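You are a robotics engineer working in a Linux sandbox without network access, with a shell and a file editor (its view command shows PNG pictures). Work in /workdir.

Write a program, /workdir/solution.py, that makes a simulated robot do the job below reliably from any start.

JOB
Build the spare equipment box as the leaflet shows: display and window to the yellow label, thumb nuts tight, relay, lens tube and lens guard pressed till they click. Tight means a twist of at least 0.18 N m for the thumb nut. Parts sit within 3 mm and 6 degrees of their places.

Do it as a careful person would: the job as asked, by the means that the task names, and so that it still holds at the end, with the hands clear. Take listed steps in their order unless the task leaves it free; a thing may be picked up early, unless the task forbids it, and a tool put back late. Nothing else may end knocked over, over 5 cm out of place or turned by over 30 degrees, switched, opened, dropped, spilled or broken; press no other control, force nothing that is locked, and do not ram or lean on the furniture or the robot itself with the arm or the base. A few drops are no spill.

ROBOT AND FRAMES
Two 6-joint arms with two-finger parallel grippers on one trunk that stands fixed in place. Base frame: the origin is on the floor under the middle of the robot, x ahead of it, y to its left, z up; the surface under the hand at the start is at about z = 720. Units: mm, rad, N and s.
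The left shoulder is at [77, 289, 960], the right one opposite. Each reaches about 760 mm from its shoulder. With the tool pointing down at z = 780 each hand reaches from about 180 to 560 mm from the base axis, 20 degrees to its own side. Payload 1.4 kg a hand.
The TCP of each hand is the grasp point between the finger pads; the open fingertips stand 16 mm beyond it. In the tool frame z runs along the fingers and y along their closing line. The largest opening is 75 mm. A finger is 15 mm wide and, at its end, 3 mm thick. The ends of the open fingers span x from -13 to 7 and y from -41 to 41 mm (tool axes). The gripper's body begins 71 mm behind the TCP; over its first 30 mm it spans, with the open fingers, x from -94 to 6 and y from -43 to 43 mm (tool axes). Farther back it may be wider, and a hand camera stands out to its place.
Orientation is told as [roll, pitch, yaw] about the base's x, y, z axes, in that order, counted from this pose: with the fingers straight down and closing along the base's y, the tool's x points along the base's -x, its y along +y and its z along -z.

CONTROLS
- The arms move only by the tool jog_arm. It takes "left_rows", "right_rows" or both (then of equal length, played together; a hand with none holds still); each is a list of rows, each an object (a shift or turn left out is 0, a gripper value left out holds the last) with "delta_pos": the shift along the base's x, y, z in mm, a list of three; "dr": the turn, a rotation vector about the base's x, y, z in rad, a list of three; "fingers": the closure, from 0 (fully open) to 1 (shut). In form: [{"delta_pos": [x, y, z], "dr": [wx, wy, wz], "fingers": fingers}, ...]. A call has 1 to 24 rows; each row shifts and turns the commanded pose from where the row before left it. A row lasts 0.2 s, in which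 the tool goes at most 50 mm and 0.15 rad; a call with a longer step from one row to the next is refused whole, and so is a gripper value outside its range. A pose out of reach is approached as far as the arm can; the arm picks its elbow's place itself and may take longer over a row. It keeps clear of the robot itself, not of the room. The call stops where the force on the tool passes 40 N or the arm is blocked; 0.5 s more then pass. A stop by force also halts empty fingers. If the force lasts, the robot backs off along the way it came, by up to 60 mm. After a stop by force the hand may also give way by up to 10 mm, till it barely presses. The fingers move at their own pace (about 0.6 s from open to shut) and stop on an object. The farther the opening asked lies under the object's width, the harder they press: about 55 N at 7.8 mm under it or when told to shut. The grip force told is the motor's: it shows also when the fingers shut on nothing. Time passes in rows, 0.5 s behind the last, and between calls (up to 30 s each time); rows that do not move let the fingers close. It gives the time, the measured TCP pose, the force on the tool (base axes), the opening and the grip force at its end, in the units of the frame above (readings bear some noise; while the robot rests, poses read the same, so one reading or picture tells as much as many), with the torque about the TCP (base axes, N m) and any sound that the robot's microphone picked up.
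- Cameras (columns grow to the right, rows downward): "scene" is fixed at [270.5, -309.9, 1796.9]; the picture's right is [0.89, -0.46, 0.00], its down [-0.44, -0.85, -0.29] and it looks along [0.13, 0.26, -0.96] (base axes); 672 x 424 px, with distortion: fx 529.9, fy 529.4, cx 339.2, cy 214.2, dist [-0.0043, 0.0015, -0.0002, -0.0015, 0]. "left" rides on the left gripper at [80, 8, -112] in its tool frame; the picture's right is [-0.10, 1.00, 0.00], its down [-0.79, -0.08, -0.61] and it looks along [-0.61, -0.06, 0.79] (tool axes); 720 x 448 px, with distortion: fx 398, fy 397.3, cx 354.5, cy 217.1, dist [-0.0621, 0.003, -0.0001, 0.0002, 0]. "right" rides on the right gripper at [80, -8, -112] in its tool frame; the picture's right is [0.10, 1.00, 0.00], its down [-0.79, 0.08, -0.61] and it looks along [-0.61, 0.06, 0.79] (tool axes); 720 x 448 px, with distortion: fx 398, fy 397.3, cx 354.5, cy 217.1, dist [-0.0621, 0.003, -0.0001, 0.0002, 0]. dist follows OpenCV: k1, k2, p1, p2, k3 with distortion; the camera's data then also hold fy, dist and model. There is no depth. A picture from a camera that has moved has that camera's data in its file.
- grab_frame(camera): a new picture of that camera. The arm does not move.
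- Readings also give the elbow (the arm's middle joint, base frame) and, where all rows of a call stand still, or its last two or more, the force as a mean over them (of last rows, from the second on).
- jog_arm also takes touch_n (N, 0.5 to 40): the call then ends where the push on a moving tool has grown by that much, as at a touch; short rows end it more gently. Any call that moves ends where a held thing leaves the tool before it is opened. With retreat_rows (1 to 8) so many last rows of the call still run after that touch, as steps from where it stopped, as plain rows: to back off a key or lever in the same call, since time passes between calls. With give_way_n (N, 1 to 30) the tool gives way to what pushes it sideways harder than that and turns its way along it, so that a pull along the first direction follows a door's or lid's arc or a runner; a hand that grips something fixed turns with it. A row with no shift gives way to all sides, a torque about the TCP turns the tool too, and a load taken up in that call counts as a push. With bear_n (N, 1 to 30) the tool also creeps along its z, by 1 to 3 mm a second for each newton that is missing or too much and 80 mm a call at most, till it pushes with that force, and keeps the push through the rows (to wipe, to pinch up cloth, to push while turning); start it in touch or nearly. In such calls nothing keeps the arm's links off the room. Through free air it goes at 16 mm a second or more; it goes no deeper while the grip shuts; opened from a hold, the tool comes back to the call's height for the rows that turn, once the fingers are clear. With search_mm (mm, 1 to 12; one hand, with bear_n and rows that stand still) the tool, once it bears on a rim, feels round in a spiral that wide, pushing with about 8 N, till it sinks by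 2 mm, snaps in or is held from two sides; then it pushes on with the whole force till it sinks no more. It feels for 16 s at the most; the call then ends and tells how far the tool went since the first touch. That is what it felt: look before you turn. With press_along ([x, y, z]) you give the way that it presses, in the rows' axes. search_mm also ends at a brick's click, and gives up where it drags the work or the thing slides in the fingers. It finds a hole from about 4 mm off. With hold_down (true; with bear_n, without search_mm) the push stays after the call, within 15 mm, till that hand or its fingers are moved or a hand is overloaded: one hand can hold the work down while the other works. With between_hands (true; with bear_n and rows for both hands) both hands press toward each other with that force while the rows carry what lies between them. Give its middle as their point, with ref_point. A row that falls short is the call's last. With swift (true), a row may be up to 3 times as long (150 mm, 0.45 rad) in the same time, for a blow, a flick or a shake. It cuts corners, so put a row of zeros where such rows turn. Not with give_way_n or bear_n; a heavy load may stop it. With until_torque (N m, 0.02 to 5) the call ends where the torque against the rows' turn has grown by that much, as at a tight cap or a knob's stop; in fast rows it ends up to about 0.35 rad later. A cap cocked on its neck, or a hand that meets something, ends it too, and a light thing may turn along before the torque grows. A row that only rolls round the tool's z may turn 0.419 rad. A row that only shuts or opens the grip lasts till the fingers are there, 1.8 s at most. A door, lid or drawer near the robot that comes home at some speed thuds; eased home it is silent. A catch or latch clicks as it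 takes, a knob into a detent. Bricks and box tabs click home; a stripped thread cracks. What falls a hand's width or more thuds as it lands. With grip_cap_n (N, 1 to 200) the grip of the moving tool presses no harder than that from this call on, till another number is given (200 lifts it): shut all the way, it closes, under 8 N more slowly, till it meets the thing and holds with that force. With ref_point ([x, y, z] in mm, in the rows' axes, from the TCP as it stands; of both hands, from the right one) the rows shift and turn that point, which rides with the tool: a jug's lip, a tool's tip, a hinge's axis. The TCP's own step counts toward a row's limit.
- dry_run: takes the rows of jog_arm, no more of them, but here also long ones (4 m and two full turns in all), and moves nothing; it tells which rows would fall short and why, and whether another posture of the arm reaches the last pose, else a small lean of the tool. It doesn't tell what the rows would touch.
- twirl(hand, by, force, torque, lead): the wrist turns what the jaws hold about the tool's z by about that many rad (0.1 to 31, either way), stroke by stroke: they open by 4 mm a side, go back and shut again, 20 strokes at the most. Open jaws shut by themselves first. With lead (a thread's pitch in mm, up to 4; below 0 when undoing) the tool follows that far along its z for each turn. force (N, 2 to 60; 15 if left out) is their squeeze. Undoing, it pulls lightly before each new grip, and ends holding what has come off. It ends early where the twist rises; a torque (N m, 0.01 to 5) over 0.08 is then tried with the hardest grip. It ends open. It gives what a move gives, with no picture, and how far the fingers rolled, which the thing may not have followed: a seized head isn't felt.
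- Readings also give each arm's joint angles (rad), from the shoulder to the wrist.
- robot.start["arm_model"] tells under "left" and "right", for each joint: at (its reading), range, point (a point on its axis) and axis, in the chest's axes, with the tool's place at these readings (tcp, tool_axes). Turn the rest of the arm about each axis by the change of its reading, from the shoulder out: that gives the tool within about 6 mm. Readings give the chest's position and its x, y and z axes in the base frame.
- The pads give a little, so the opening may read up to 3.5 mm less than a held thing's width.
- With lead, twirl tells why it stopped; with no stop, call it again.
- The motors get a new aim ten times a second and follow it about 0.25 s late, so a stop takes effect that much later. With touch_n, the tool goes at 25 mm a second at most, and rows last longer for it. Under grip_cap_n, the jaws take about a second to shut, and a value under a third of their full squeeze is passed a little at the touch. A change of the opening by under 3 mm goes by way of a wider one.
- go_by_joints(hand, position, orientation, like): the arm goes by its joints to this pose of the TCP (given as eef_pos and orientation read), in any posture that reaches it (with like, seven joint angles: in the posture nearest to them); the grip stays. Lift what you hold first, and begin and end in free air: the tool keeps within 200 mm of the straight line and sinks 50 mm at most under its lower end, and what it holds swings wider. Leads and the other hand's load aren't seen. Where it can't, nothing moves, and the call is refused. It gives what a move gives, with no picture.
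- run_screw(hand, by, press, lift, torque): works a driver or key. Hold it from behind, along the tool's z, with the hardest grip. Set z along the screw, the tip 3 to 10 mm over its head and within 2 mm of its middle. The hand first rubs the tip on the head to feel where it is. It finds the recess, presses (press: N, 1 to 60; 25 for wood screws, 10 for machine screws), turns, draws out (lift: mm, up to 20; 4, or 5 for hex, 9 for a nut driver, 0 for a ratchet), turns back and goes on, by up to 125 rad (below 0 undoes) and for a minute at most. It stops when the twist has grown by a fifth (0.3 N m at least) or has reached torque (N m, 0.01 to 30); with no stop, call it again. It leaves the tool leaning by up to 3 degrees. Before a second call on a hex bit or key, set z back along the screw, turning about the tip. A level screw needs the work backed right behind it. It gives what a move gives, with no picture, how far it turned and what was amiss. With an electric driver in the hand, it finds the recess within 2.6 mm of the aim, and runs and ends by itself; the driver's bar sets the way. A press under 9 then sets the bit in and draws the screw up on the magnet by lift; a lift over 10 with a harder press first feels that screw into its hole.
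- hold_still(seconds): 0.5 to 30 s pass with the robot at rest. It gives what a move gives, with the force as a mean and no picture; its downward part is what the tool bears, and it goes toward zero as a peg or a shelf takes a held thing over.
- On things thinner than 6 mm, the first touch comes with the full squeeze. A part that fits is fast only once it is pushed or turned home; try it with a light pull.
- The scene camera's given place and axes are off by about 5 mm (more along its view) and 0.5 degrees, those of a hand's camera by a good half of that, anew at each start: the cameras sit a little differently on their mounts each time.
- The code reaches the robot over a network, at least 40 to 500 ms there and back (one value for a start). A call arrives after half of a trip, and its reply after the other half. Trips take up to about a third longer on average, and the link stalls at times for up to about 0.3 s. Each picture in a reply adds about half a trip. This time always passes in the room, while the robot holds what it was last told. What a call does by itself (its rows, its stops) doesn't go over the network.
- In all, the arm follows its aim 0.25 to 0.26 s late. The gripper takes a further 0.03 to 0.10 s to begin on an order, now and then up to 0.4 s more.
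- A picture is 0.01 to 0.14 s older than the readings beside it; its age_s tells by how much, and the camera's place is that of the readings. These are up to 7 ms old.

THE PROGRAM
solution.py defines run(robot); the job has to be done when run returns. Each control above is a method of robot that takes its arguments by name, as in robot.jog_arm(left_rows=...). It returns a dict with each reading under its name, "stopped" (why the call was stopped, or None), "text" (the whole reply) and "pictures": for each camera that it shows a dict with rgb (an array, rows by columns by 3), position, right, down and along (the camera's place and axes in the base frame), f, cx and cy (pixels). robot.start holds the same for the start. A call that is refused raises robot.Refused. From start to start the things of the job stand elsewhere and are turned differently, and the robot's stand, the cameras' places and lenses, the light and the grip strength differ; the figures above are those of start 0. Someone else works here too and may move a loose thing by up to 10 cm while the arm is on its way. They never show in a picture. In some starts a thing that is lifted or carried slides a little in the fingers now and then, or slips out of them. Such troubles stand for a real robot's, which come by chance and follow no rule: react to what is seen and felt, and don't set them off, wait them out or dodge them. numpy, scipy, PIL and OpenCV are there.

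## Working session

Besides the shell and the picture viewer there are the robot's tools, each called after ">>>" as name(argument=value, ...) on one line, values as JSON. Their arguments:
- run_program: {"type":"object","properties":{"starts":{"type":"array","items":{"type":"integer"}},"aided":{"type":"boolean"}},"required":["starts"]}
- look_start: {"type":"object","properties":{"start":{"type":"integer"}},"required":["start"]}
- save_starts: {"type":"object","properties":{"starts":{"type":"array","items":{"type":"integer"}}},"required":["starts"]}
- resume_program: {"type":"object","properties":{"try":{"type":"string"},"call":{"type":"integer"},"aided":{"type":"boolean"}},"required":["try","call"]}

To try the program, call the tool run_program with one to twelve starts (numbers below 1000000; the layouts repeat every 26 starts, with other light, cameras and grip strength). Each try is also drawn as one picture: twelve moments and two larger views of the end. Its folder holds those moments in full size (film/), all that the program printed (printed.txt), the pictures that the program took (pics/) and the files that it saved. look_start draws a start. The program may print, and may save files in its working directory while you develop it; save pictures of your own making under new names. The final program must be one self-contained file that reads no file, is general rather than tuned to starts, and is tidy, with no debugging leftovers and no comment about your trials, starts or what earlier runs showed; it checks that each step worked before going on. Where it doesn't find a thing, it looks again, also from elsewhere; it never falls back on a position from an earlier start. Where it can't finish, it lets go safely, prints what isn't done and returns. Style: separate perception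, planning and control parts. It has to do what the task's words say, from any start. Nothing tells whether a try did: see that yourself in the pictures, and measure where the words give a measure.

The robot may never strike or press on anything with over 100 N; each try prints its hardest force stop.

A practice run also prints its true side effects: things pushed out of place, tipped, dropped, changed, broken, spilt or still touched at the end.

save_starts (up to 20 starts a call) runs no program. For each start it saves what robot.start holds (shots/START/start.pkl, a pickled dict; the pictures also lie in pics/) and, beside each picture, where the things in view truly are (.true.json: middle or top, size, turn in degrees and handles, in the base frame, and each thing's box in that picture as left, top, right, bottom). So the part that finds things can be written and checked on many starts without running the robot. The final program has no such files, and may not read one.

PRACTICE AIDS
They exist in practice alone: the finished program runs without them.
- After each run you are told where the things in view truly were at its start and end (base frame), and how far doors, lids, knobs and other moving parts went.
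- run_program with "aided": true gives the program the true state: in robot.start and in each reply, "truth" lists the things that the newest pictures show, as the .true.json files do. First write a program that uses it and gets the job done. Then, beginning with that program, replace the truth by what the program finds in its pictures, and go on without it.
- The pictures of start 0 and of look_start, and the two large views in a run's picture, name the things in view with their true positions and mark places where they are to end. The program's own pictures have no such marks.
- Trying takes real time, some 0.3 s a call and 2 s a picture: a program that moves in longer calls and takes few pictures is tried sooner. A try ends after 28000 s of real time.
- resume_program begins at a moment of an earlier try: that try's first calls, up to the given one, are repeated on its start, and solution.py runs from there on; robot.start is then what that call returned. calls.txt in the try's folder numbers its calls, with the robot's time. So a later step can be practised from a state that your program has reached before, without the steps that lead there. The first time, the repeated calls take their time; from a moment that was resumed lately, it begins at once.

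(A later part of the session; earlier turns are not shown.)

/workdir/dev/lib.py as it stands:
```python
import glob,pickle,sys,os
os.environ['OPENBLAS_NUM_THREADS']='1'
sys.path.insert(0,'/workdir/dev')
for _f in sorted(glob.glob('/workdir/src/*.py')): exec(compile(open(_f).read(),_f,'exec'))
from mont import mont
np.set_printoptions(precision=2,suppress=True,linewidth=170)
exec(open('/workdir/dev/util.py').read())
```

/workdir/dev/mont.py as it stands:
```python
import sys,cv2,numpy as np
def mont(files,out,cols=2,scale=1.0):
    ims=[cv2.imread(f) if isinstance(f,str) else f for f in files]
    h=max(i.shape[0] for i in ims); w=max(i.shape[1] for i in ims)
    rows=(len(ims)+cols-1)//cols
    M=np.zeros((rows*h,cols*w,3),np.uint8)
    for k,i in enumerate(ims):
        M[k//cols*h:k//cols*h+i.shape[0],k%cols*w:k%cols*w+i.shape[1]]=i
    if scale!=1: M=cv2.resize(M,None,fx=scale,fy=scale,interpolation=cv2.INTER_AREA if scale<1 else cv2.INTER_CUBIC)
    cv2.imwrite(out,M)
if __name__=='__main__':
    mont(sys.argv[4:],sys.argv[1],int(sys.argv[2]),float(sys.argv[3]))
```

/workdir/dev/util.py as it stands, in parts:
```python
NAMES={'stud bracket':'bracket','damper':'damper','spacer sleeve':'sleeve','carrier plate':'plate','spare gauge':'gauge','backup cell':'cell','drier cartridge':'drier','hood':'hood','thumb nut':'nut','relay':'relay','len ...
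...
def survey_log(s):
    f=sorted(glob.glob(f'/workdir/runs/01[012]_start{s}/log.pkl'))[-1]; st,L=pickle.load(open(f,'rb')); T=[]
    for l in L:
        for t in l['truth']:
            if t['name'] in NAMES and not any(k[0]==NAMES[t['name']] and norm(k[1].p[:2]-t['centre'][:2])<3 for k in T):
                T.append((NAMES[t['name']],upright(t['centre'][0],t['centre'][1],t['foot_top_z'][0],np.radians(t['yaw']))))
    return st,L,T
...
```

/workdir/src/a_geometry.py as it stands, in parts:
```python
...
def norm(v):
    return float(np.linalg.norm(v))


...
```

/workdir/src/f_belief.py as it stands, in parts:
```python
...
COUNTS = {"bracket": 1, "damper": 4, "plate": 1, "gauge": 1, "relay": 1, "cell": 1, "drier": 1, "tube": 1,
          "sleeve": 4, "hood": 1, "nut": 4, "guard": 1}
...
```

View /tmp/a.png

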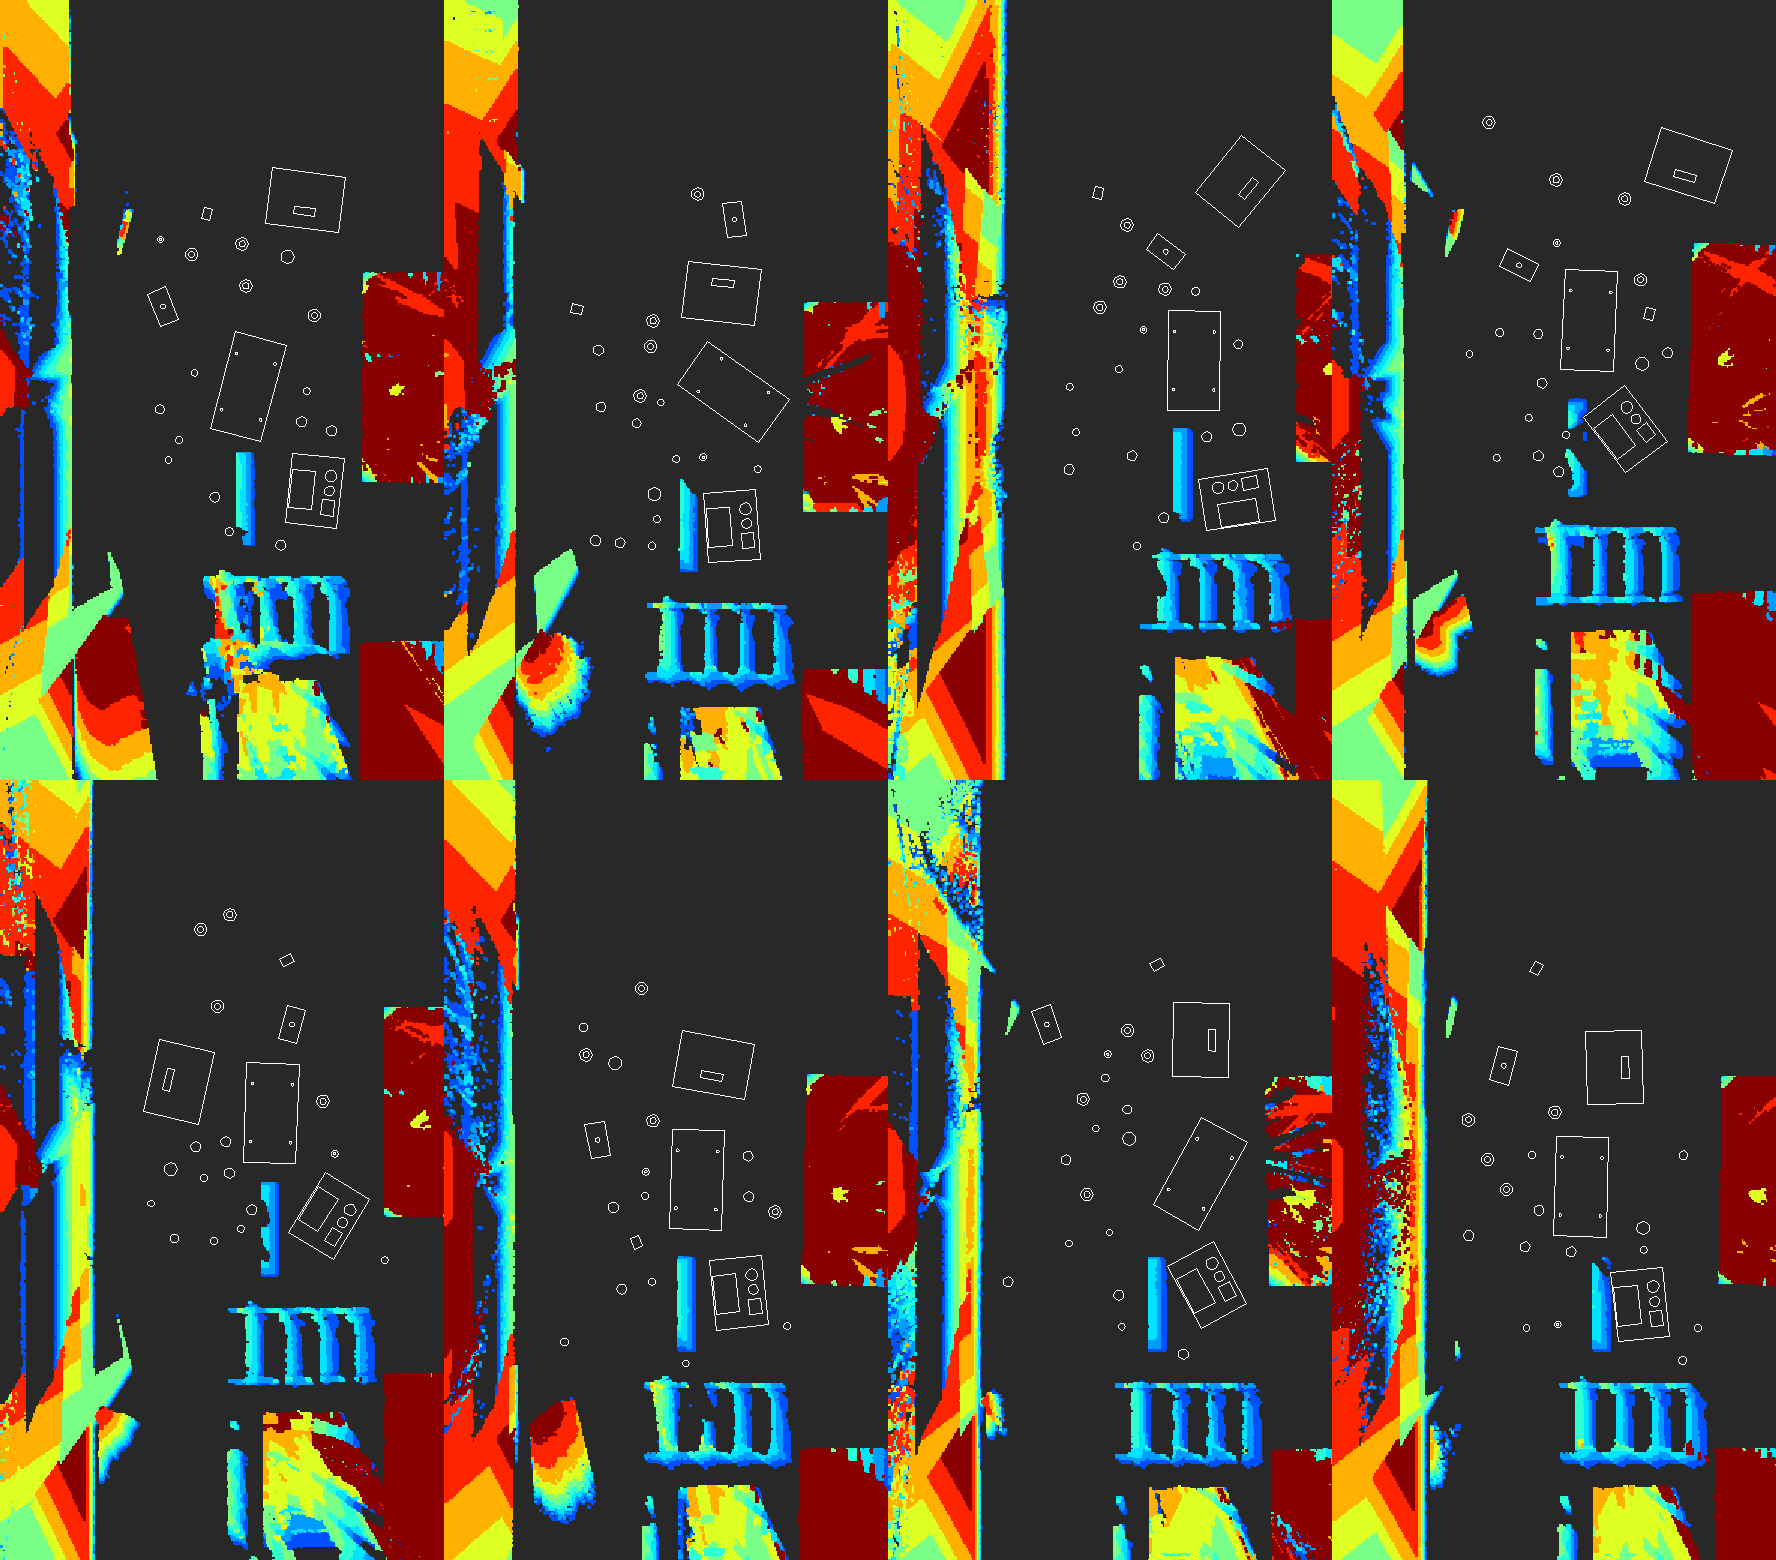

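```bash
cd /workdir
cat > /tmp/t.py <<'EOF'
exec(open('/workdir/dev/lib.py').read())
for s in range(26,52):
    st,L,T=survey_log(s); seen={}
    for i,l in enumerate(L):
        for t in l['truth']:
            seen.setdefault((t['name'],round(t['centre'][0]/3),round(t['centre'][1]/3)),[]).append(i)
    from collections import Counter
    c=Counter(k[0] for k in seen); ex={n:v for n,v in c.items() if n in NAMES and v>COUNTS[NAMES[n]]}
    if ex: print(s,[(k[0],k[1]*3,k[2]*3,v[0],v[-1]) for k,v in seen.items() if k[0] in ex])
EOF
python /tmp/t.py; ls runs | tr '\n' ' '; ls runs/029_start28
```

```text
002_start1 004_start0 005_start0 006_start0 007_start0 007_start13 007_start19 007_start7 008_start13 009_start13 009_start39 010_start26 010_start27 010_start28 010_start29 010_start30 010_start31 010_start32 010_start33 010_start34 010_start35 010_start36 010_start37 011_start38 011_start40 011_start41 011_start42 011_start43 011_start44 011_start45 011_start46 011_start47 011_start48 011_start49 011_start50 012_start39 012_start51 013_start28 013_start34 014_start28 015_start28 015_start34 015_start51 016_start34 017_start34 018_start28 018_start34 018_start51 019_start28 019_start34 020_start28 021_start28 022_start28 023_start28 024_start28 025_start28 026_start28 027_start28 028_start28 029_start28 calls.txt
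ck
film
film.png
log.txt
looks.pkl
ov
pics
printed.txt
solution.py
```

```bash
cd /workdir; cat > /tmp/t.py <<'EOF'
exec(open('/workdir/dev/lib.py').read())
for s in range(26,52):
    st,L,T=survey_log(s); T0=[(NAMES[t['name']],np.array(t['centre'][:2])) for t in (st.get('truth') or []) if t['name'] in NAMES]
    gone=[(k,p.round().tolist()) for k,p in T0 if not any(k==a and norm(q.p[:2]-p)<3 for a,q in T)]
    if gone: print(s,gone)
EOF
python /tmp/t.py; grep -l "TROUBLE\|seek" runs/0*/log.txt; grep -h "TROUBLE" runs/0*/log.txt | head -20; grep -n "seek" runs/0{15,16,17,18,19,20,21}*/log.txt | head -20
```

```text
runs/013_start28/log.txt
runs/015_start28/log.txt
runs/015_start34/log.txt
runs/015_start51/log.txt
runs/019_start28/log.txt
runs/019_start34/log.txt
runs/021_start28/log.txt
runs/022_start28/log.txt
runs/023_start28/log.txt
runs/025_start28/log.txt
runs/026_start28/log.txt
runs/027_start28/log.txt
[140 258s]   TROUBLE the bracket is not where it was
[140 258s]  TROUBLE the bracket is not where it was
[147 278s]  TROUBLE the right hand did not get to its place: out of reach
[107 172s]  TROUBLE the bracket is not where it was
[110 210s]  TROUBLE the right hand did not get to its place: out of reach
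[176 345s]  TROUBLE the damper did not go in
[122 209s]   TROUBLE the damper is not where it was
[122 209s]  TROUBLE the damper is not where it was
[333 682s]   TROUBLE no relay is at hand
[333 682s]  TROUBLE no relay is at hand
[372 787s]   TROUBLE the relay did not go in
[372 787s]  TROUBLE the relay did not go in
[409 837s]   TROUBLE the cell did not go in
[409 837s]  TROUBLE the cell did not go in
[343 699s]  TROUBLE the right hand did not get to its place: stopped in row 9 (right hand): the held thing left the tool; the commanded pose is now the measured one
[343 700s]  TROUBLE the relay is not where it was
[397 803s]   TROUBLE the relay did not go in
[397 803s]  TROUBLE the relay did not go in
[632 1688s]  TROUBLE the nut is not where it was
[632 1688s]   TROUBLE there is no clear way for the arm
runs/019_start28/log.txt:162:[150 286s]  seek bracket#0 50
runs/019_start34/log.txt:116:[117 194s]  seek bracket#0 50
```

```bash
cd /workdir; grep -n "the damper is not where" -B14 runs/*/log.txt | cut -c1-260 | head -40; grep -n "no clear way" -B12 runs/*/log.txt | cut -c1-260 | head -30
```

```text
runs/019_start34/log.txt-114-[116 192s]    ~ jog_a l 2 [0. 0. 0.] {'grip_cap_n': np.int64(200)} at [232.6, -7.6, 774.4] F [0.7, 1.0, 0.6] op 25.1  
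runs/019_start34/log.txt-115-[117 194s]    ~ jog_a l 8 [ 1.5  1.8 90. ]  at [233.3, -5.5, 863.1] F [-0.8, 0.4, -1.8] op 25.1  
runs/019_start34/log.txt-116-[117 194s]  seek bracket#0 50
runs/019_start34/log.txt-117-[118 196s]     ~ jog_a l 7 [25.7 33.5 45.2]  at [259.1, 27.6, 909.4] F [-1.0, 0.3, -0.2] op 25.1  
runs/019_start34/log.txt-118-[119 196s]     look sleeve#13:0.78/57[0.  0.2] damper#2:0.87/8[0.2 0.3] damper#4:0.91/40[ 0.4 -0. ] gauge#6:0.83/49[0.2 0.1] | low:  tool [261.3  39.3 904.9]
runs/019_start34/log.txt-119-[119 196s] CHECKPOINT drawn real 224s cpu 26s pics 45
runs/019_start34/log.txt-120-[119 196s] fit Seat(damper (-58.0, 40.0, 20.0))
runs/019_start34/log.txt-121-[119 196s]  bring Seat(damper (-58.0, 40.0, 20.0))
runs/019_start34/log.txt-122-[119 196s]   -> M(damper#2 G(right w20 t0 h17 o40 c0.0 at[ 387. -200.  740.] ) -> P([287.2  68.1 740. ] y-34) h58)
runs/019_start34/log.txt-123-[119 196s]  pick damper#2 G(right w20 t0 h17 o40 c0.0 at[ 387. -200.  740.] )
runs/019_start34/log.txt-124-[119 196s]   park left
runs/019_start34/log.txt-125-[120 204s]      ~ jog_a l 22 [-52.2 479.9  71.6]  at [207.6, 508.4, 980.7] F [0.8, 2.0, 1.2] op 25.1  
runs/019_start34/log.txt-126-[121 209s]     ~ jog_a r 19 [ 172.8  289.1 -194.9]  at [389.7, -199.7, 787.3] F [4.0, 1.5, -0.5] op 39.8  
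runs/019_start34/log.txt-127-[122 209s]     look damper#2:0.03/76[ 42.2 -29.7] damper#4:0.90/67[ 0.4 -0.1] cell#8:0.82/63[-0.2 -0.4] bracket#0:0.86/90[0.2 0.7] | low:  tool [ 388.3 -198.8  786.3]
runs/019_start34/log.txt:128:[122 209s]   TROUBLE the damper is not where it was
runs/019_start34/log.txt:129:[122 209s]  TROUBLE the damper is not where it was
runs/019_start34/log.txt-130-[122 209s] Traceback (most recent call last):
runs/019_start34/log.txt-131-  File "solution.py", line 2045, in run
runs/019_start34/log.txt-132-    W.fit(seat); W.done+=1; checkpoint(W,f'{W.done}{seat.kind}')
runs/019_start34/log.txt-133-    ~~~~~^^^^^^
runs/019_start34/log.txt-134-  File "solution.py", line 1962, in g
runs/019_start34/log.txt-135-    r=f(self,*a,**k)
runs/019_start34/log.txt-136-  File "solution.py", line 1879, in fit
runs/019_start34/log.txt-137-    hand = self.pick(move.thing, move.pick)
runs/019_start34/log.txt-138-  File "solution.py", line 1962, in g
runs/019_start34/log.txt-139-    r=f(self,*a,**k)
runs/019_start34/log.txt-140-  File "solution.py", line 1740, in pick
runs/019_start34/log.txt-141-    hand = self.reach_for(thing, grip)
runs/019_start34/log.txt-142-  File "solution.py", line 1735, in reach_for
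runs/019_start34/log.txt-143-    raise Trouble(f"the {thing.kind} is not where it was")
runs/019_start34/log.txt:144:<run_path>.Trouble: the damper is not where it was
runs/027_start28/log.txt-607-[629 1589s]      ~ jog_a r 12 [  0.1  -0.6 -12. ]  at [376.1, 1.7, 840.3] F [0.5, 1.3, 1.9] M [-0.01, 0.09, -0.01] op 23.9  
runs/027_start28/log.txt-608-[630 1589s]     look tube#10:0.76/61[0.7 0.8] hood#15:0.43/144[-0.   1.4] bracket#0:0.54/36[-0.1  0.7] | low:  tool [380.4 -13.5 834.8]
runs/027_start28/log.txt-609-[630 1589s]     held P([379.6 -14.1 814.5] y13) true [379.0, -15.0] [815.0, 830.0] yaw 101.0 tilt 0 [([311.0, 2.0], 131.0)]
runs/027_start28/log.txt-610-[630 1589s]   miss right Seat(nut (-58.0, -40.0, 88.5))
runs/027_start28/log.txt-611-[630 1589s]    -> [0.4 0.4 6.  0. ]
runs/027_start28/log.txt-612-[631 1654s]    ~ twirl r 0  {'by': np.int64(31), 'force': np.int64(20), 'torque': np.float64(0.24), 'lead': np.float64(0.8)} at [379.8, -1.1, 840.8] F [-0.7, -0.5, -0.2] M [0.02, 0.04, 0.04] op 75.0  fingers rolled: 1.798 | strokes
runs/027_start28/log.txt-613-[631 1654s]  miss right Seat(nut (-58.0, -40.0, 88.5))
runs/027_start28/log.txt-614-[631 1654s]   -> [4.9 0.7 0.6 0. ]
runs/027_start28/log.txt-615-[632 1688s]    ~ twirl r 0  {'by': np.int64(31), 'force': np.int64(20), 'torque': np.float64(0.24), 'lead': np.float64(0.8)} at [377.2, -18.8, 834.0] F [-1.6, -2.5, -0.1] M [0.1, -0.03, -0.01] op 0.2 the grip shut on nothing finger
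runs/027_start28/log.txt-616-[632 1688s]  TROUBLE the nut is not where it was
runs/027_start28/log.txt-617-[632 1688s] seek nut#18 110
runs/027_start28/log.txt-618-[632 1688s]  park right
runs/027_start28/log.txt:619:[632 1688s]   TROUBLE there is no clear way for the arm
runs/027_start28/log.txt:620:[632 1688s]  TROUBLE there is no clear way for the arm
--
runs/027_start28/log.txt-643-  File "solution.py", line 1735, in seek
runs/027_start28/log.txt-644-    self.travel(self.hands[side], tool)
runs/027_start28/log.txt-645-    ~~~~~~~~~~~^^^^^^^^^^^^^^^^^^^^^^^^
runs/027_start28/log.txt-646-  File "solution.py", line 1695, in travel
runs/027_start28/log.txt-647-    self.park(other)
runs/027_start28/log.txt-648-    ~~~~~~~~~^^^^^^^
runs/027_start28/log.txt-649-  File "solution.py", line 1993, in g
runs/027_start28/log.txt-650-    r=f(self,*a,**k)
runs/027_start28/log.txt-651-  File "solution.py", line 1706, in park
runs/027_start28/log.txt-652-    self.cross(hand, polar_tool(hand.side, *PARK))
runs/027_start28/log.txt-653-    ~~~~~~~~~~^^^^^^^^^^^^^^^^^^^^^^^^^^^^^^^^^^^^
runs/027_start28/log.txt-654-  File "solution.py", line 1702, in cross
runs/027_start28/log.txt:655:    raise Trouble("there is no clear way for the arm")
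runs/027_start28/log.txt:656:<run_path>.Trouble: there is no clear way for the arm
```

```bash
cd /workdir; grep "NUT\|until_torque" runs/029_start28/log.txt | sed 's/np.float64//g; s/  */ /g' | cut -c1-210 | awk 'NR<=75' 
```

```text
[583 1147s] ~ jog_a r 12 [ 1.6 -2. 5.1] {'until_torque': (0.15)} at [313.2, -53.4, 844.3] F [2.5, 1.6, 1.2] M [0.06, -0.01, 0.05] op 23.1 
[584 1147s] NUT own0 0.25 [318.0, -68.0, 822.0] [815.0, 830.0] 109.0 0 tool [318. -67. 835.8] j6 85.0 M 0.05 []
[589 1163s] ~ jog_a r 23 [ 3. -4.5 1. ] {'until_torque': (0.15)} at [313.4, -53.2, 844.3] F [2.2, 1.5, 2.2] M [-0.12, 0.13, 0.03] op 23.0 
[593 1180s] ~ jog_a r 23 [ 4.1 -5.8 0. ] {'until_torque': (0.15)} at [314.5, -54.9, 843.7] F [2.0, 1.3, 2.4] M [0.07, -0.25, 0.05] op 22.9 
[597 1196s] ~ jog_a r 23 [ 4.1 -5.7 0.1] {'until_torque': (0.15)} at [313.7, -54.0, 843.2] F [2.1, 0.9, 1.8] M [-0.03, -0.01, 0.06] op 23.2 
[601 1212s] ~ jog_a r 23 [ 4.1 -5.7 0.1] {'until_torque': (0.15)} at [313.4, -53.7, 842.3] F [1.8, 2.0, 3.2] M [-0.14, 0.17, 0.09] op 23.2 
[602 1212s] NUT own4 2.28 [318.0, -68.0, 820.0] [813.0, 828.0] 108.0 0 tool [318. -67.4 833.8] j6 84.9 M 0.09 []
[607 1230s] ~ jog_a r 23 [ 2.9 -4.5 0.8] {'until_torque': (0.15)} at [313.3, -53.8, 842.0] F [3.0, 1.5, 0.0] M [-0.07, 0.1, 0.13] op 23.1 
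[611 1247s] ~ jog_a r 23 [ 4.1 -5.8 0. ] {'until_torque': (0.15)} at [313.3, -53.3, 841.4] F [3.3, 2.3, 0.5] M [0.22, -0.19, 0.07] op 22.8 
[615 1264s] ~ jog_a r 23 [ 4.1 -5.7 0.1] {'until_torque': (0.15)} at [312.5, -52.8, 841.8] F [2.8, 1.9, 4.5] M [-0.01, 0.15, 0.05] op 23.0 
[619 1280s] ~ jog_a r 23 [ 4.1 -5.7 0.1] {'until_torque': (0.15)} at [313.5, -53.7, 841.2] F [2.6, 1.3, 4.5] M [-0.19, 0.3, 0.05] op 22.9 
[620 1280s] NUT own8 4.31 [318.0, -68.0, 818.0] [811.0, 826.0] 109.0 0 tool [318.5 -67.3 832.2] j6 84.5 M 0.05 []
[625 1298s] ~ jog_a r 23 [ 3.1 -4.6 0.7] {'until_torque': (0.15)} at [314.0, -53.9, 840.6] F [2.7, 0.1, 2.4] M [0.07, -0.2, 0.03] op 23.3 
[629 1315s] ~ jog_a r 23 [ 4.1 -5.8 0. ] {'until_torque': (0.15)} at [312.9, -53.3, 839.4] F [-0.4, -3.8, 4.1] M [0.34, -0.35, 0.09] op 23.1 
[630 1315s] NUT own10 5.33 [318.0, -68.0, 817.0] [810.0, 825.0] 109.0 0 tool [318.2 -67. 831.1] j6 84.3 M 0.09 []
[634 1332s] ~ jog_a r 23 [ 4.1 -5.8 0.1] {'until_torque': (0.15)} at [312.8, -53.9, 838.9] F [-4.4, -2.9, 0.4] M [0.25, -0.27, 0.06] op 22.7 
[635 1332s] NUT own11 5.84 [318.0, -68.0, 817.0] [809.0, 824.0] -71.0 0 tool [318.1 -67.3 830.3] j6 85.0 M 0.06 []
[639 1348s] ~ jog_a r 23 [ 4.1 -5.8 0.1] {'until_torque': (0.15)} at [312.8, -52.0, 834.7] F [-0.1, 1.3, -0.2] M [-0.19, -0.03, 0.01] op 23.2 stopped in row 15 (right hand): the torque grew by the amount asked;
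[640 1348s] NUT own12 6.13 [318.0, -68.0, 816.0] [809.0, 824.0] -176.0 0 tool [318. -67.5 829.9] j6 14.7 M 0.01 ['stopped in row 15 (right hand): the torque grew by the amount asked; the commanded pose is now t
[644 1355s] NUT probe [318.0, -68.0, 816.0] [809.0, 824.0] -175.0 0 tool [318.8 -66.4 829.8] j6 0.7 M -0.06 []
[646 1357s] NUT probe 3 [318.0, -68.0, 816.0] [809.0, 824.0] -176.0 0 tool [319.6 -67. 829.6] j6 1.3 M 0.15 []
[648 1359s] NUT probe 6 [318.0, -68.0, 816.0] [809.0, 824.0] -179.0 0 tool [319.5 -67. 829.5] j6 3.8 M 0.18 []
[650 1362s] NUT probe 9 [318.0, -68.0, 816.0] [809.0, 824.0] 179.0 0 tool [319.8 -67.1 829.3] j6 6.2 M 0.23 []
[652 1364s] NUT probe 11 [318.0, -68.0, 816.0] [809.0, 824.0] 176.0 0 tool [319.8 -67.4 829.5] j6 8.5 M 0.25 []
[654 1366s] NUT probe 14 [318.0, -68.0, 816.0] [809.0, 824.0] 173.0 0 tool [319.7 -67.4 829.5] j6 11.3 M 0.22 []
[656 1368s] NUT probe 17 [318.0, -68.0, 816.0] [809.0, 824.0] 171.0 0 tool [319.5 -67.7 829.6] j6 13.3 M 0.28 []
[658 1370s] NUT probe 20 [318.0, -68.0, 816.0] [809.0, 824.0] 168.0 0 tool [320. -67.7 829.9] j6 16.0 M 0.27 []
[660 1372s] NUT probe 23 [318.0, -68.0, 816.0] [809.0, 824.0] 167.0 0 tool [319.9 -67.7 829.7] j6 18.2 M 0.34 []
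[662 1374s] NUT probe 26 [318.0, -68.0, 816.0] [809.0, 824.0] 166.0 0 tool [319.7 -67.8 829.7] j6 21.1 M 0.3 []
[664 1376s] NUT probe 29 [318.0, -68.0, 816.0] [809.0, 824.0] 165.0 0 tool [319.6 -68. 829.3] j6 23.8 M 0.27 []
[666 1378s] NUT probe 32 [318.0, -68.0, 816.0] [809.0, 824.0] 165.0 0 tool [319.5 -67.6 829.6] j6 26.8 M 0.22 []
[668 1380s] NUT probe 34 [318.0, -68.0, 816.0] [809.0, 824.0] 165.0 0 tool [320. -67.6 829.7] j6 29.5 M 0.12 []
[670 1382s] NUT probe 37 [318.0, -68.0, 816.0] [809.0, 824.0] 165.0 0 tool [319.9 -67.6 829.5] j6 31.8 M 0.21 []
[672 1384s] NUT probe 40 [318.0, -68.0, 816.0] [809.0, 824.0] 164.0 0 tool [320.4 -67.6 829.5] j6 33.1 M 0.36 []
[674 1386s] NUT probe 43 [318.0, -68.0, 816.0] [809.0, 824.0] 161.0 0 tool [320.2 -67.9 829.8] j6 35.6 M 0.55 []
[676 1388s] NUT probe 46 [318.0, -68.0, 816.0] [809.0, 824.0] 158.0 0 tool [320.2 -68.1 829.8] j6 38.2 M 0.39 []
[678 1391s] NUT probe 49 [318.0, -68.0, 816.0] [809.0, 824.0] 156.0 0 tool [320.1 -68.3 829.6] j6 40.7 M 0.43 []
[681 1394s] NUT open [318.0, -68.0, 816.0] [809.0, 824.0] 158.0 0 tool [320.1 -67.5 830. ] j6 36.1 M 0.02 []
[704 1436s] ~ jog_a r 12 [ 1.9 -2.3 5.7] {'until_torque': (0.25)} at [232.9, 38.0, 844.9] F [-0.8, -0.8, 1.4] M [0.2, -0.26, 0.06] op 24.6 
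[705 1436s] NUT own0 0.25 [242.0, 20.0, 822.0] [815.0, 830.0] -72.0 0 tool [243.1 20.3 835. ] j6 85.4 M 0.06 []
[710 1451s] ~ jog_a r 23 [ 5.4 -3.3 0.6] {'until_torque': (0.25)} at [231.9, 38.7, 843.6] F [-2.3, -0.5, 1.1] M [-0.13, -0.17, 0.09] op 24.6 
[714 1465s] ~ jog_a r 23 [ 5.3 -4.1 0.1] {'until_torque': (0.25)} at [231.1, 38.9, 843.5] F [1.8, 2.9, 0.0] M [0.2, -0.04, 0.02] op 24.5 
[718 1480s] ~ jog_a r 23 [ 5.3 -4. 0.2] {'until_torque': (0.25)} at [231.7, 38.8, 842.6] F [1.3, 1.1, 4.1] M [0.23, -0.16, 0.08] op 24.4 
[722 1494s] ~ jog_a r 23 [ 5.3 -4. 0.2] {'until_torque': (0.25)} at [231.2, 38.9, 841.0] F [-0.3, -0.7, 2.0] M [0.03, -0.08, 0.08] op 24.6 
[723 1494s] NUT own4 2.28 [242.0, 20.0, 820.0] [813.0, 828.0] -83.0 0 tool [242. 20.8 830.9] j6 85.3 M 0.08 []
[728 1510s] ~ jog_a r 23 [ 5.1 -3.2 0.6] {'until_torque': (0.25)} at [231.3, 39.3, 841.3] F [2.1, 4.9, -0.2] M [-0.29, 0.01, 0.04] op 24.4 
[732 1524s] ~ jog_a r 23 [ 5.4 -4.1 0.1] {'until_torque': (0.25)} at [231.4, 38.7, 840.5] F [-3.0, -1.5, 0.6] M [0.06, -0.01, 0.09] op 23.5 
[736 1539s] ~ jog_a r 23 [ 5.4 -4. 0.2] {'until_torque': (0.25)} at [231.5, 38.6, 839.5] F [0.5, 2.7, 1.0] M [-0.11, -0.11, 0.05] op 23.4 
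[740 1553s] ~ jog_a r 23 [ 5.4 -4. 0.2] {'until_torque': (0.25)} at [231.4, 39.0, 839.2] F [-1.9, -2.6, -1.6] M [0.26, -0.12, 0.05] op 23.3 
[741 1553s] NUT own8 4.31 [241.0, 20.0, 818.0] [811.0, 826.0] -98.0 0 tool [242.1 20.6 829.3] j6 85.5 M 0.05 []
[746 1569s] ~ jog_a r 23 [ 5.1 -3.4 0.7] {'until_torque': (0.25)} at [231.5, 38.8, 839.2] F [2.6, 4.2, 4.6] M [-0.29, 0.23, 0.09] op 23.1 
[750 1583s] ~ jog_a r 23 [ 5.4 -4.1 0.1] {'until_torque': (0.25)} at [231.4, 38.7, 838.3] F [0.7, 2.3, 1.8] M [0.23, -0.14, 0.08] op 22.9 
[751 1583s] NUT own10 5.33 [241.0, 19.0, 817.0] [810.0, 825.0] -98.0 0 tool [242.3 20.7 828.1] j6 85.3 M 0.08 []
[755 1598s] ~ jog_a r 23 [ 5.4 -4. 0.2] {'until_torque': (0.25)} at [231.6, 38.7, 837.8] F [3.3, 4.1, 2.7] M [-0.31, 0.25, 0.09] op 23.1 
[756 1598s] NUT own11 5.84 [241.0, 20.0, 817.0] [809.0, 824.0] 82.0 0 tool [242.2 20.4 827.5] j6 85.4 M 0.09 []
[760 1612s] ~ jog_a r 23 [ 5.4 -4. 0.2] {'until_torque': (0.25)} at [229.6, 39.5, 832.0] F [0.0, 2.2, 1.2] M [-0.21, -0.21, -0.1] op 23.1 stopped in row 13 (right hand): the torque grew by the amount asked; the
[761 1612s] NUT own12 6.10 [241.0, 20.0, 816.0] [809.0, 824.0] -8.0 0 tool [241.3 19.3 826.3] j6 2.6 M -0.1 ['stopped in row 13 (right hand): the torque grew by the amount asked; the commanded pose is now the m
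[765 1619s] NUT probe [241.0, 19.0, 816.0] [809.0, 824.0] -8.0 0 tool [241.2 20.8 829.8] j6 0.9 M -0.02 []
[767 1621s] NUT probe 3 [241.0, 19.0, 816.0] [809.0, 824.0] -8.0 0 tool [242.9 19.9 829.9] j6 1.7 M 0.14 []
[769 1623s] NUT probe 6 [241.0, 19.0, 816.0] [809.0, 824.0] -10.0 0 tool [242.7 19.7 830. ] j6 3.8 M 0.23 []
[771 1625s] NUT probe 9 [241.0, 20.0, 816.0] [809.0, 824.0] -12.0 0 tool [242.7 19.8 829.8] j6 6.2 M 0.33 []
[773 1627s] NUT probe 11 [241.0, 20.0, 816.0] [809.0, 824.0] -15.0 0 tool [242.8 19.9 830. ] j6 8.7 M 0.34 []
[775 1629s] NUT probe 14 [241.0, 20.0, 816.0] [809.0, 824.0] -17.0 0 tool [243. 19.7 830.1] j6 11.1 M 0.37 []
[777 1631s] NUT probe 17 [241.0, 20.0, 816.0] [809.0, 824.0] -20.0 0 tool [243. 20. 830.1] j6 13.4 M 0.39 []
[779 1633s] NUT probe 20 [241.0, 20.0, 816.0] [809.0, 824.0] -22.0 0 tool [243.1 19.8 830.1] j6 15.8 M 0.41 []
[781 1635s] NUT probe 23 [241.0, 20.0, 816.0] [809.0, 824.0] -24.0 0 tool [243. 19.9 830.1] j6 18.0 M 0.46 []
[784 1638s] NUT open [241.0, 20.0, 816.0] [809.0, 824.0] -24.0 0 tool [243. 20.2 829.9] j6 13.6 M -0.05 []
```

```bash
cd /workdir; grep "NUT\|TROUBLE\|Error\|CHECK" runs/029_start28/log.txt | sed 's/np.float64//g; s/  */ /g' | cut -c1-150 | tail -32; tail -12 runs/029_start28/log.txt | cut -c1-250
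```

```text
[654 1366s] NUT probe 14 [318.0, -68.0, 816.0] [809.0, 824.0] 173.0 0 tool [319.7 -67.4 829.5] j6 11.3 M 0.22 []
[656 1368s] NUT probe 17 [318.0, -68.0, 816.0] [809.0, 824.0] 171.0 0 tool [319.5 -67.7 829.6] j6 13.3 M 0.28 []
[658 1370s] NUT probe 20 [318.0, -68.0, 816.0] [809.0, 824.0] 168.0 0 tool [320. -67.7 829.9] j6 16.0 M 0.27 []
[660 1372s] NUT probe 23 [318.0, -68.0, 816.0] [809.0, 824.0] 167.0 0 tool [319.9 -67.7 829.7] j6 18.2 M 0.34 []
[662 1374s] NUT probe 26 [318.0, -68.0, 816.0] [809.0, 824.0] 166.0 0 tool [319.7 -67.8 829.7] j6 21.1 M 0.3 []
[664 1376s] NUT probe 29 [318.0, -68.0, 816.0] [809.0, 824.0] 165.0 0 tool [319.6 -68. 829.3] j6 23.8 M 0.27 []
[666 1378s] NUT probe 32 [318.0, -68.0, 816.0] [809.0, 824.0] 165.0 0 tool [319.5 -67.6 829.6] j6 26.8 M 0.22 []
[668 1380s] NUT probe 34 [318.0, -68.0, 816.0] [809.0, 824.0] 165.0 0 tool [320. -67.6 829.7] j6 29.5 M 0.12 []
[670 1382s] NUT probe 37 [318.0, -68.0, 816.0] [809.0, 824.0] 165.0 0 tool [319.9 -67.6 829.5] j6 31.8 M 0.21 []
[672 1384s] NUT probe 40 [318.0, -68.0, 816.0] [809.0, 824.0] 164.0 0 tool [320.4 -67.6 829.5] j6 33.1 M 0.36 []
[674 1386s] NUT probe 43 [318.0, -68.0, 816.0] [809.0, 824.0] 161.0 0 tool [320.2 -67.9 829.8] j6 35.6 M 0.55 []
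[676 1388s] NUT probe 46 [318.0, -68.0, 816.0] [809.0, 824.0] 158.0 0 tool [320.2 -68.1 829.8] j6 38.2 M 0.39 []
[678 1391s] NUT probe 49 [318.0, -68.0, 816.0] [809.0, 824.0] 156.0 0 tool [320.1 -68.3 829.6] j6 40.7 M 0.43 []
[681 1394s] NUT open [318.0, -68.0, 816.0] [809.0, 824.0] 158.0 0 tool [320.1 -67.5 830. ] j6 36.1 M 0.02 []
[683 1396s] CHECKPOINT nut0 real 948s cpu 8s pics 36
[705 1436s] NUT own0 0.25 [242.0, 20.0, 822.0] [815.0, 830.0] -72.0 0 tool [243.1 20.3 835. ] j6 85.4 M 0.06 []
[723 1494s] NUT own4 2.28 [242.0, 20.0, 820.0] [813.0, 828.0] -83.0 0 tool [242. 20.8 830.9] j6 85.3 M 0.08 []
[741 1553s] NUT own8 4.31 [241.0, 20.0, 818.0] [811.0, 826.0] -98.0 0 tool [242.1 20.6 829.3] j6 85.5 M 0.05 []
[751 1583s] NUT own10 5.33 [241.0, 19.0, 817.0] [810.0, 825.0] -98.0 0 tool [242.3 20.7 828.1] j6 85.3 M 0.08 []
[756 1598s] NUT own11 5.84 [241.0, 20.0, 817.0] [809.0, 824.0] 82.0 0 tool [242.2 20.4 827.5] j6 85.4 M 0.09 []
[761 1612s] NUT own12 6.10 [241.0, 20.0, 816.0] [809.0, 824.0] -8.0 0 tool [241.3 19.3 826.3] j6 2.6 M -0.1 ['stopped in row 13 (right hand): the torq
[765 1619s] NUT probe [241.0, 19.0, 816.0] [809.0, 824.0] -8.0 0 tool [241.2 20.8 829.8] j6 0.9 M -0.02 []
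[767 1621s] NUT probe 3 [241.0, 19.0, 816.0] [809.0, 824.0] -8.0 0 tool [242.9 19.9 829.9] j6 1.7 M 0.14 []
[769 1623s] NUT probe 6 [241.0, 19.0, 816.0] [809.0, 824.0] -10.0 0 tool [242.7 19.7 830. ] j6 3.8 M 0.23 []
[771 1625s] NUT probe 9 [241.0, 20.0, 816.0] [809.0, 824.0] -12.0 0 tool [242.7 19.8 829.8] j6 6.2 M 0.33 []
[773 1627s] NUT probe 11 [241.0, 20.0, 816.0] [809.0, 824.0] -15.0 0 tool [242.8 19.9 830. ] j6 8.7 M 0.34 []
[775 1629s] NUT probe 14 [241.0, 20.0, 816.0] [809.0, 824.0] -17.0 0 tool [243. 19.7 830.1] j6 11.1 M 0.37 []
[777 1631s] NUT probe 17 [241.0, 20.0, 816.0] [809.0, 824.0] -20.0 0 tool [243. 20. 830.1] j6 13.4 M 0.39 []
[779 1633s] NUT probe 20 [241.0, 20.0, 816.0] [809.0, 824.0] -22.0 0 tool [243.1 19.8 830.1] j6 15.8 M 0.41 []
[781 1635s] NUT probe 23 [241.0, 20.0, 816.0] [809.0, 824.0] -24.0 0 tool [243. 19.9 830.1] j6 18.0 M 0.46 []
[784 1638s] NUT open [241.0, 20.0, 816.0] [809.0, 824.0] -24.0 0 tool [243. 20.2 829.9] j6 13.6 M -0.05 []
[786 1640s] CHECKPOINT nut1 real 1492s cpu 15s pics 65
    ~~~~~~~~~~~^^^^^^^^^^^^^^^^^^^^^
  File "solution.py", line 1654, in travel
    self.glide(readings + self.line(readings[-1], goal, pace), fingers)
    ~~~~~~~~~~^^^^^^^^^^^^^^^^^^^^^^^^^^^^^^^^^^^^^^^^^^^^^^^^^^^^^^^^^
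  File "solution.py", line 1633, in glide
    reply = self.play(eased(self.side, [self.command, *readings]), fingers)
  File "solution.py", line 1611, in play
    reply = self.call("jog_arm", **{self.side + "_rows": rows[first:first + ROWS_PER_CALL]}, **options)
  File "solution.py", line 1601, in call
    raise Missing(thing)
<run_path>.Missing: the nut is not where it was
```

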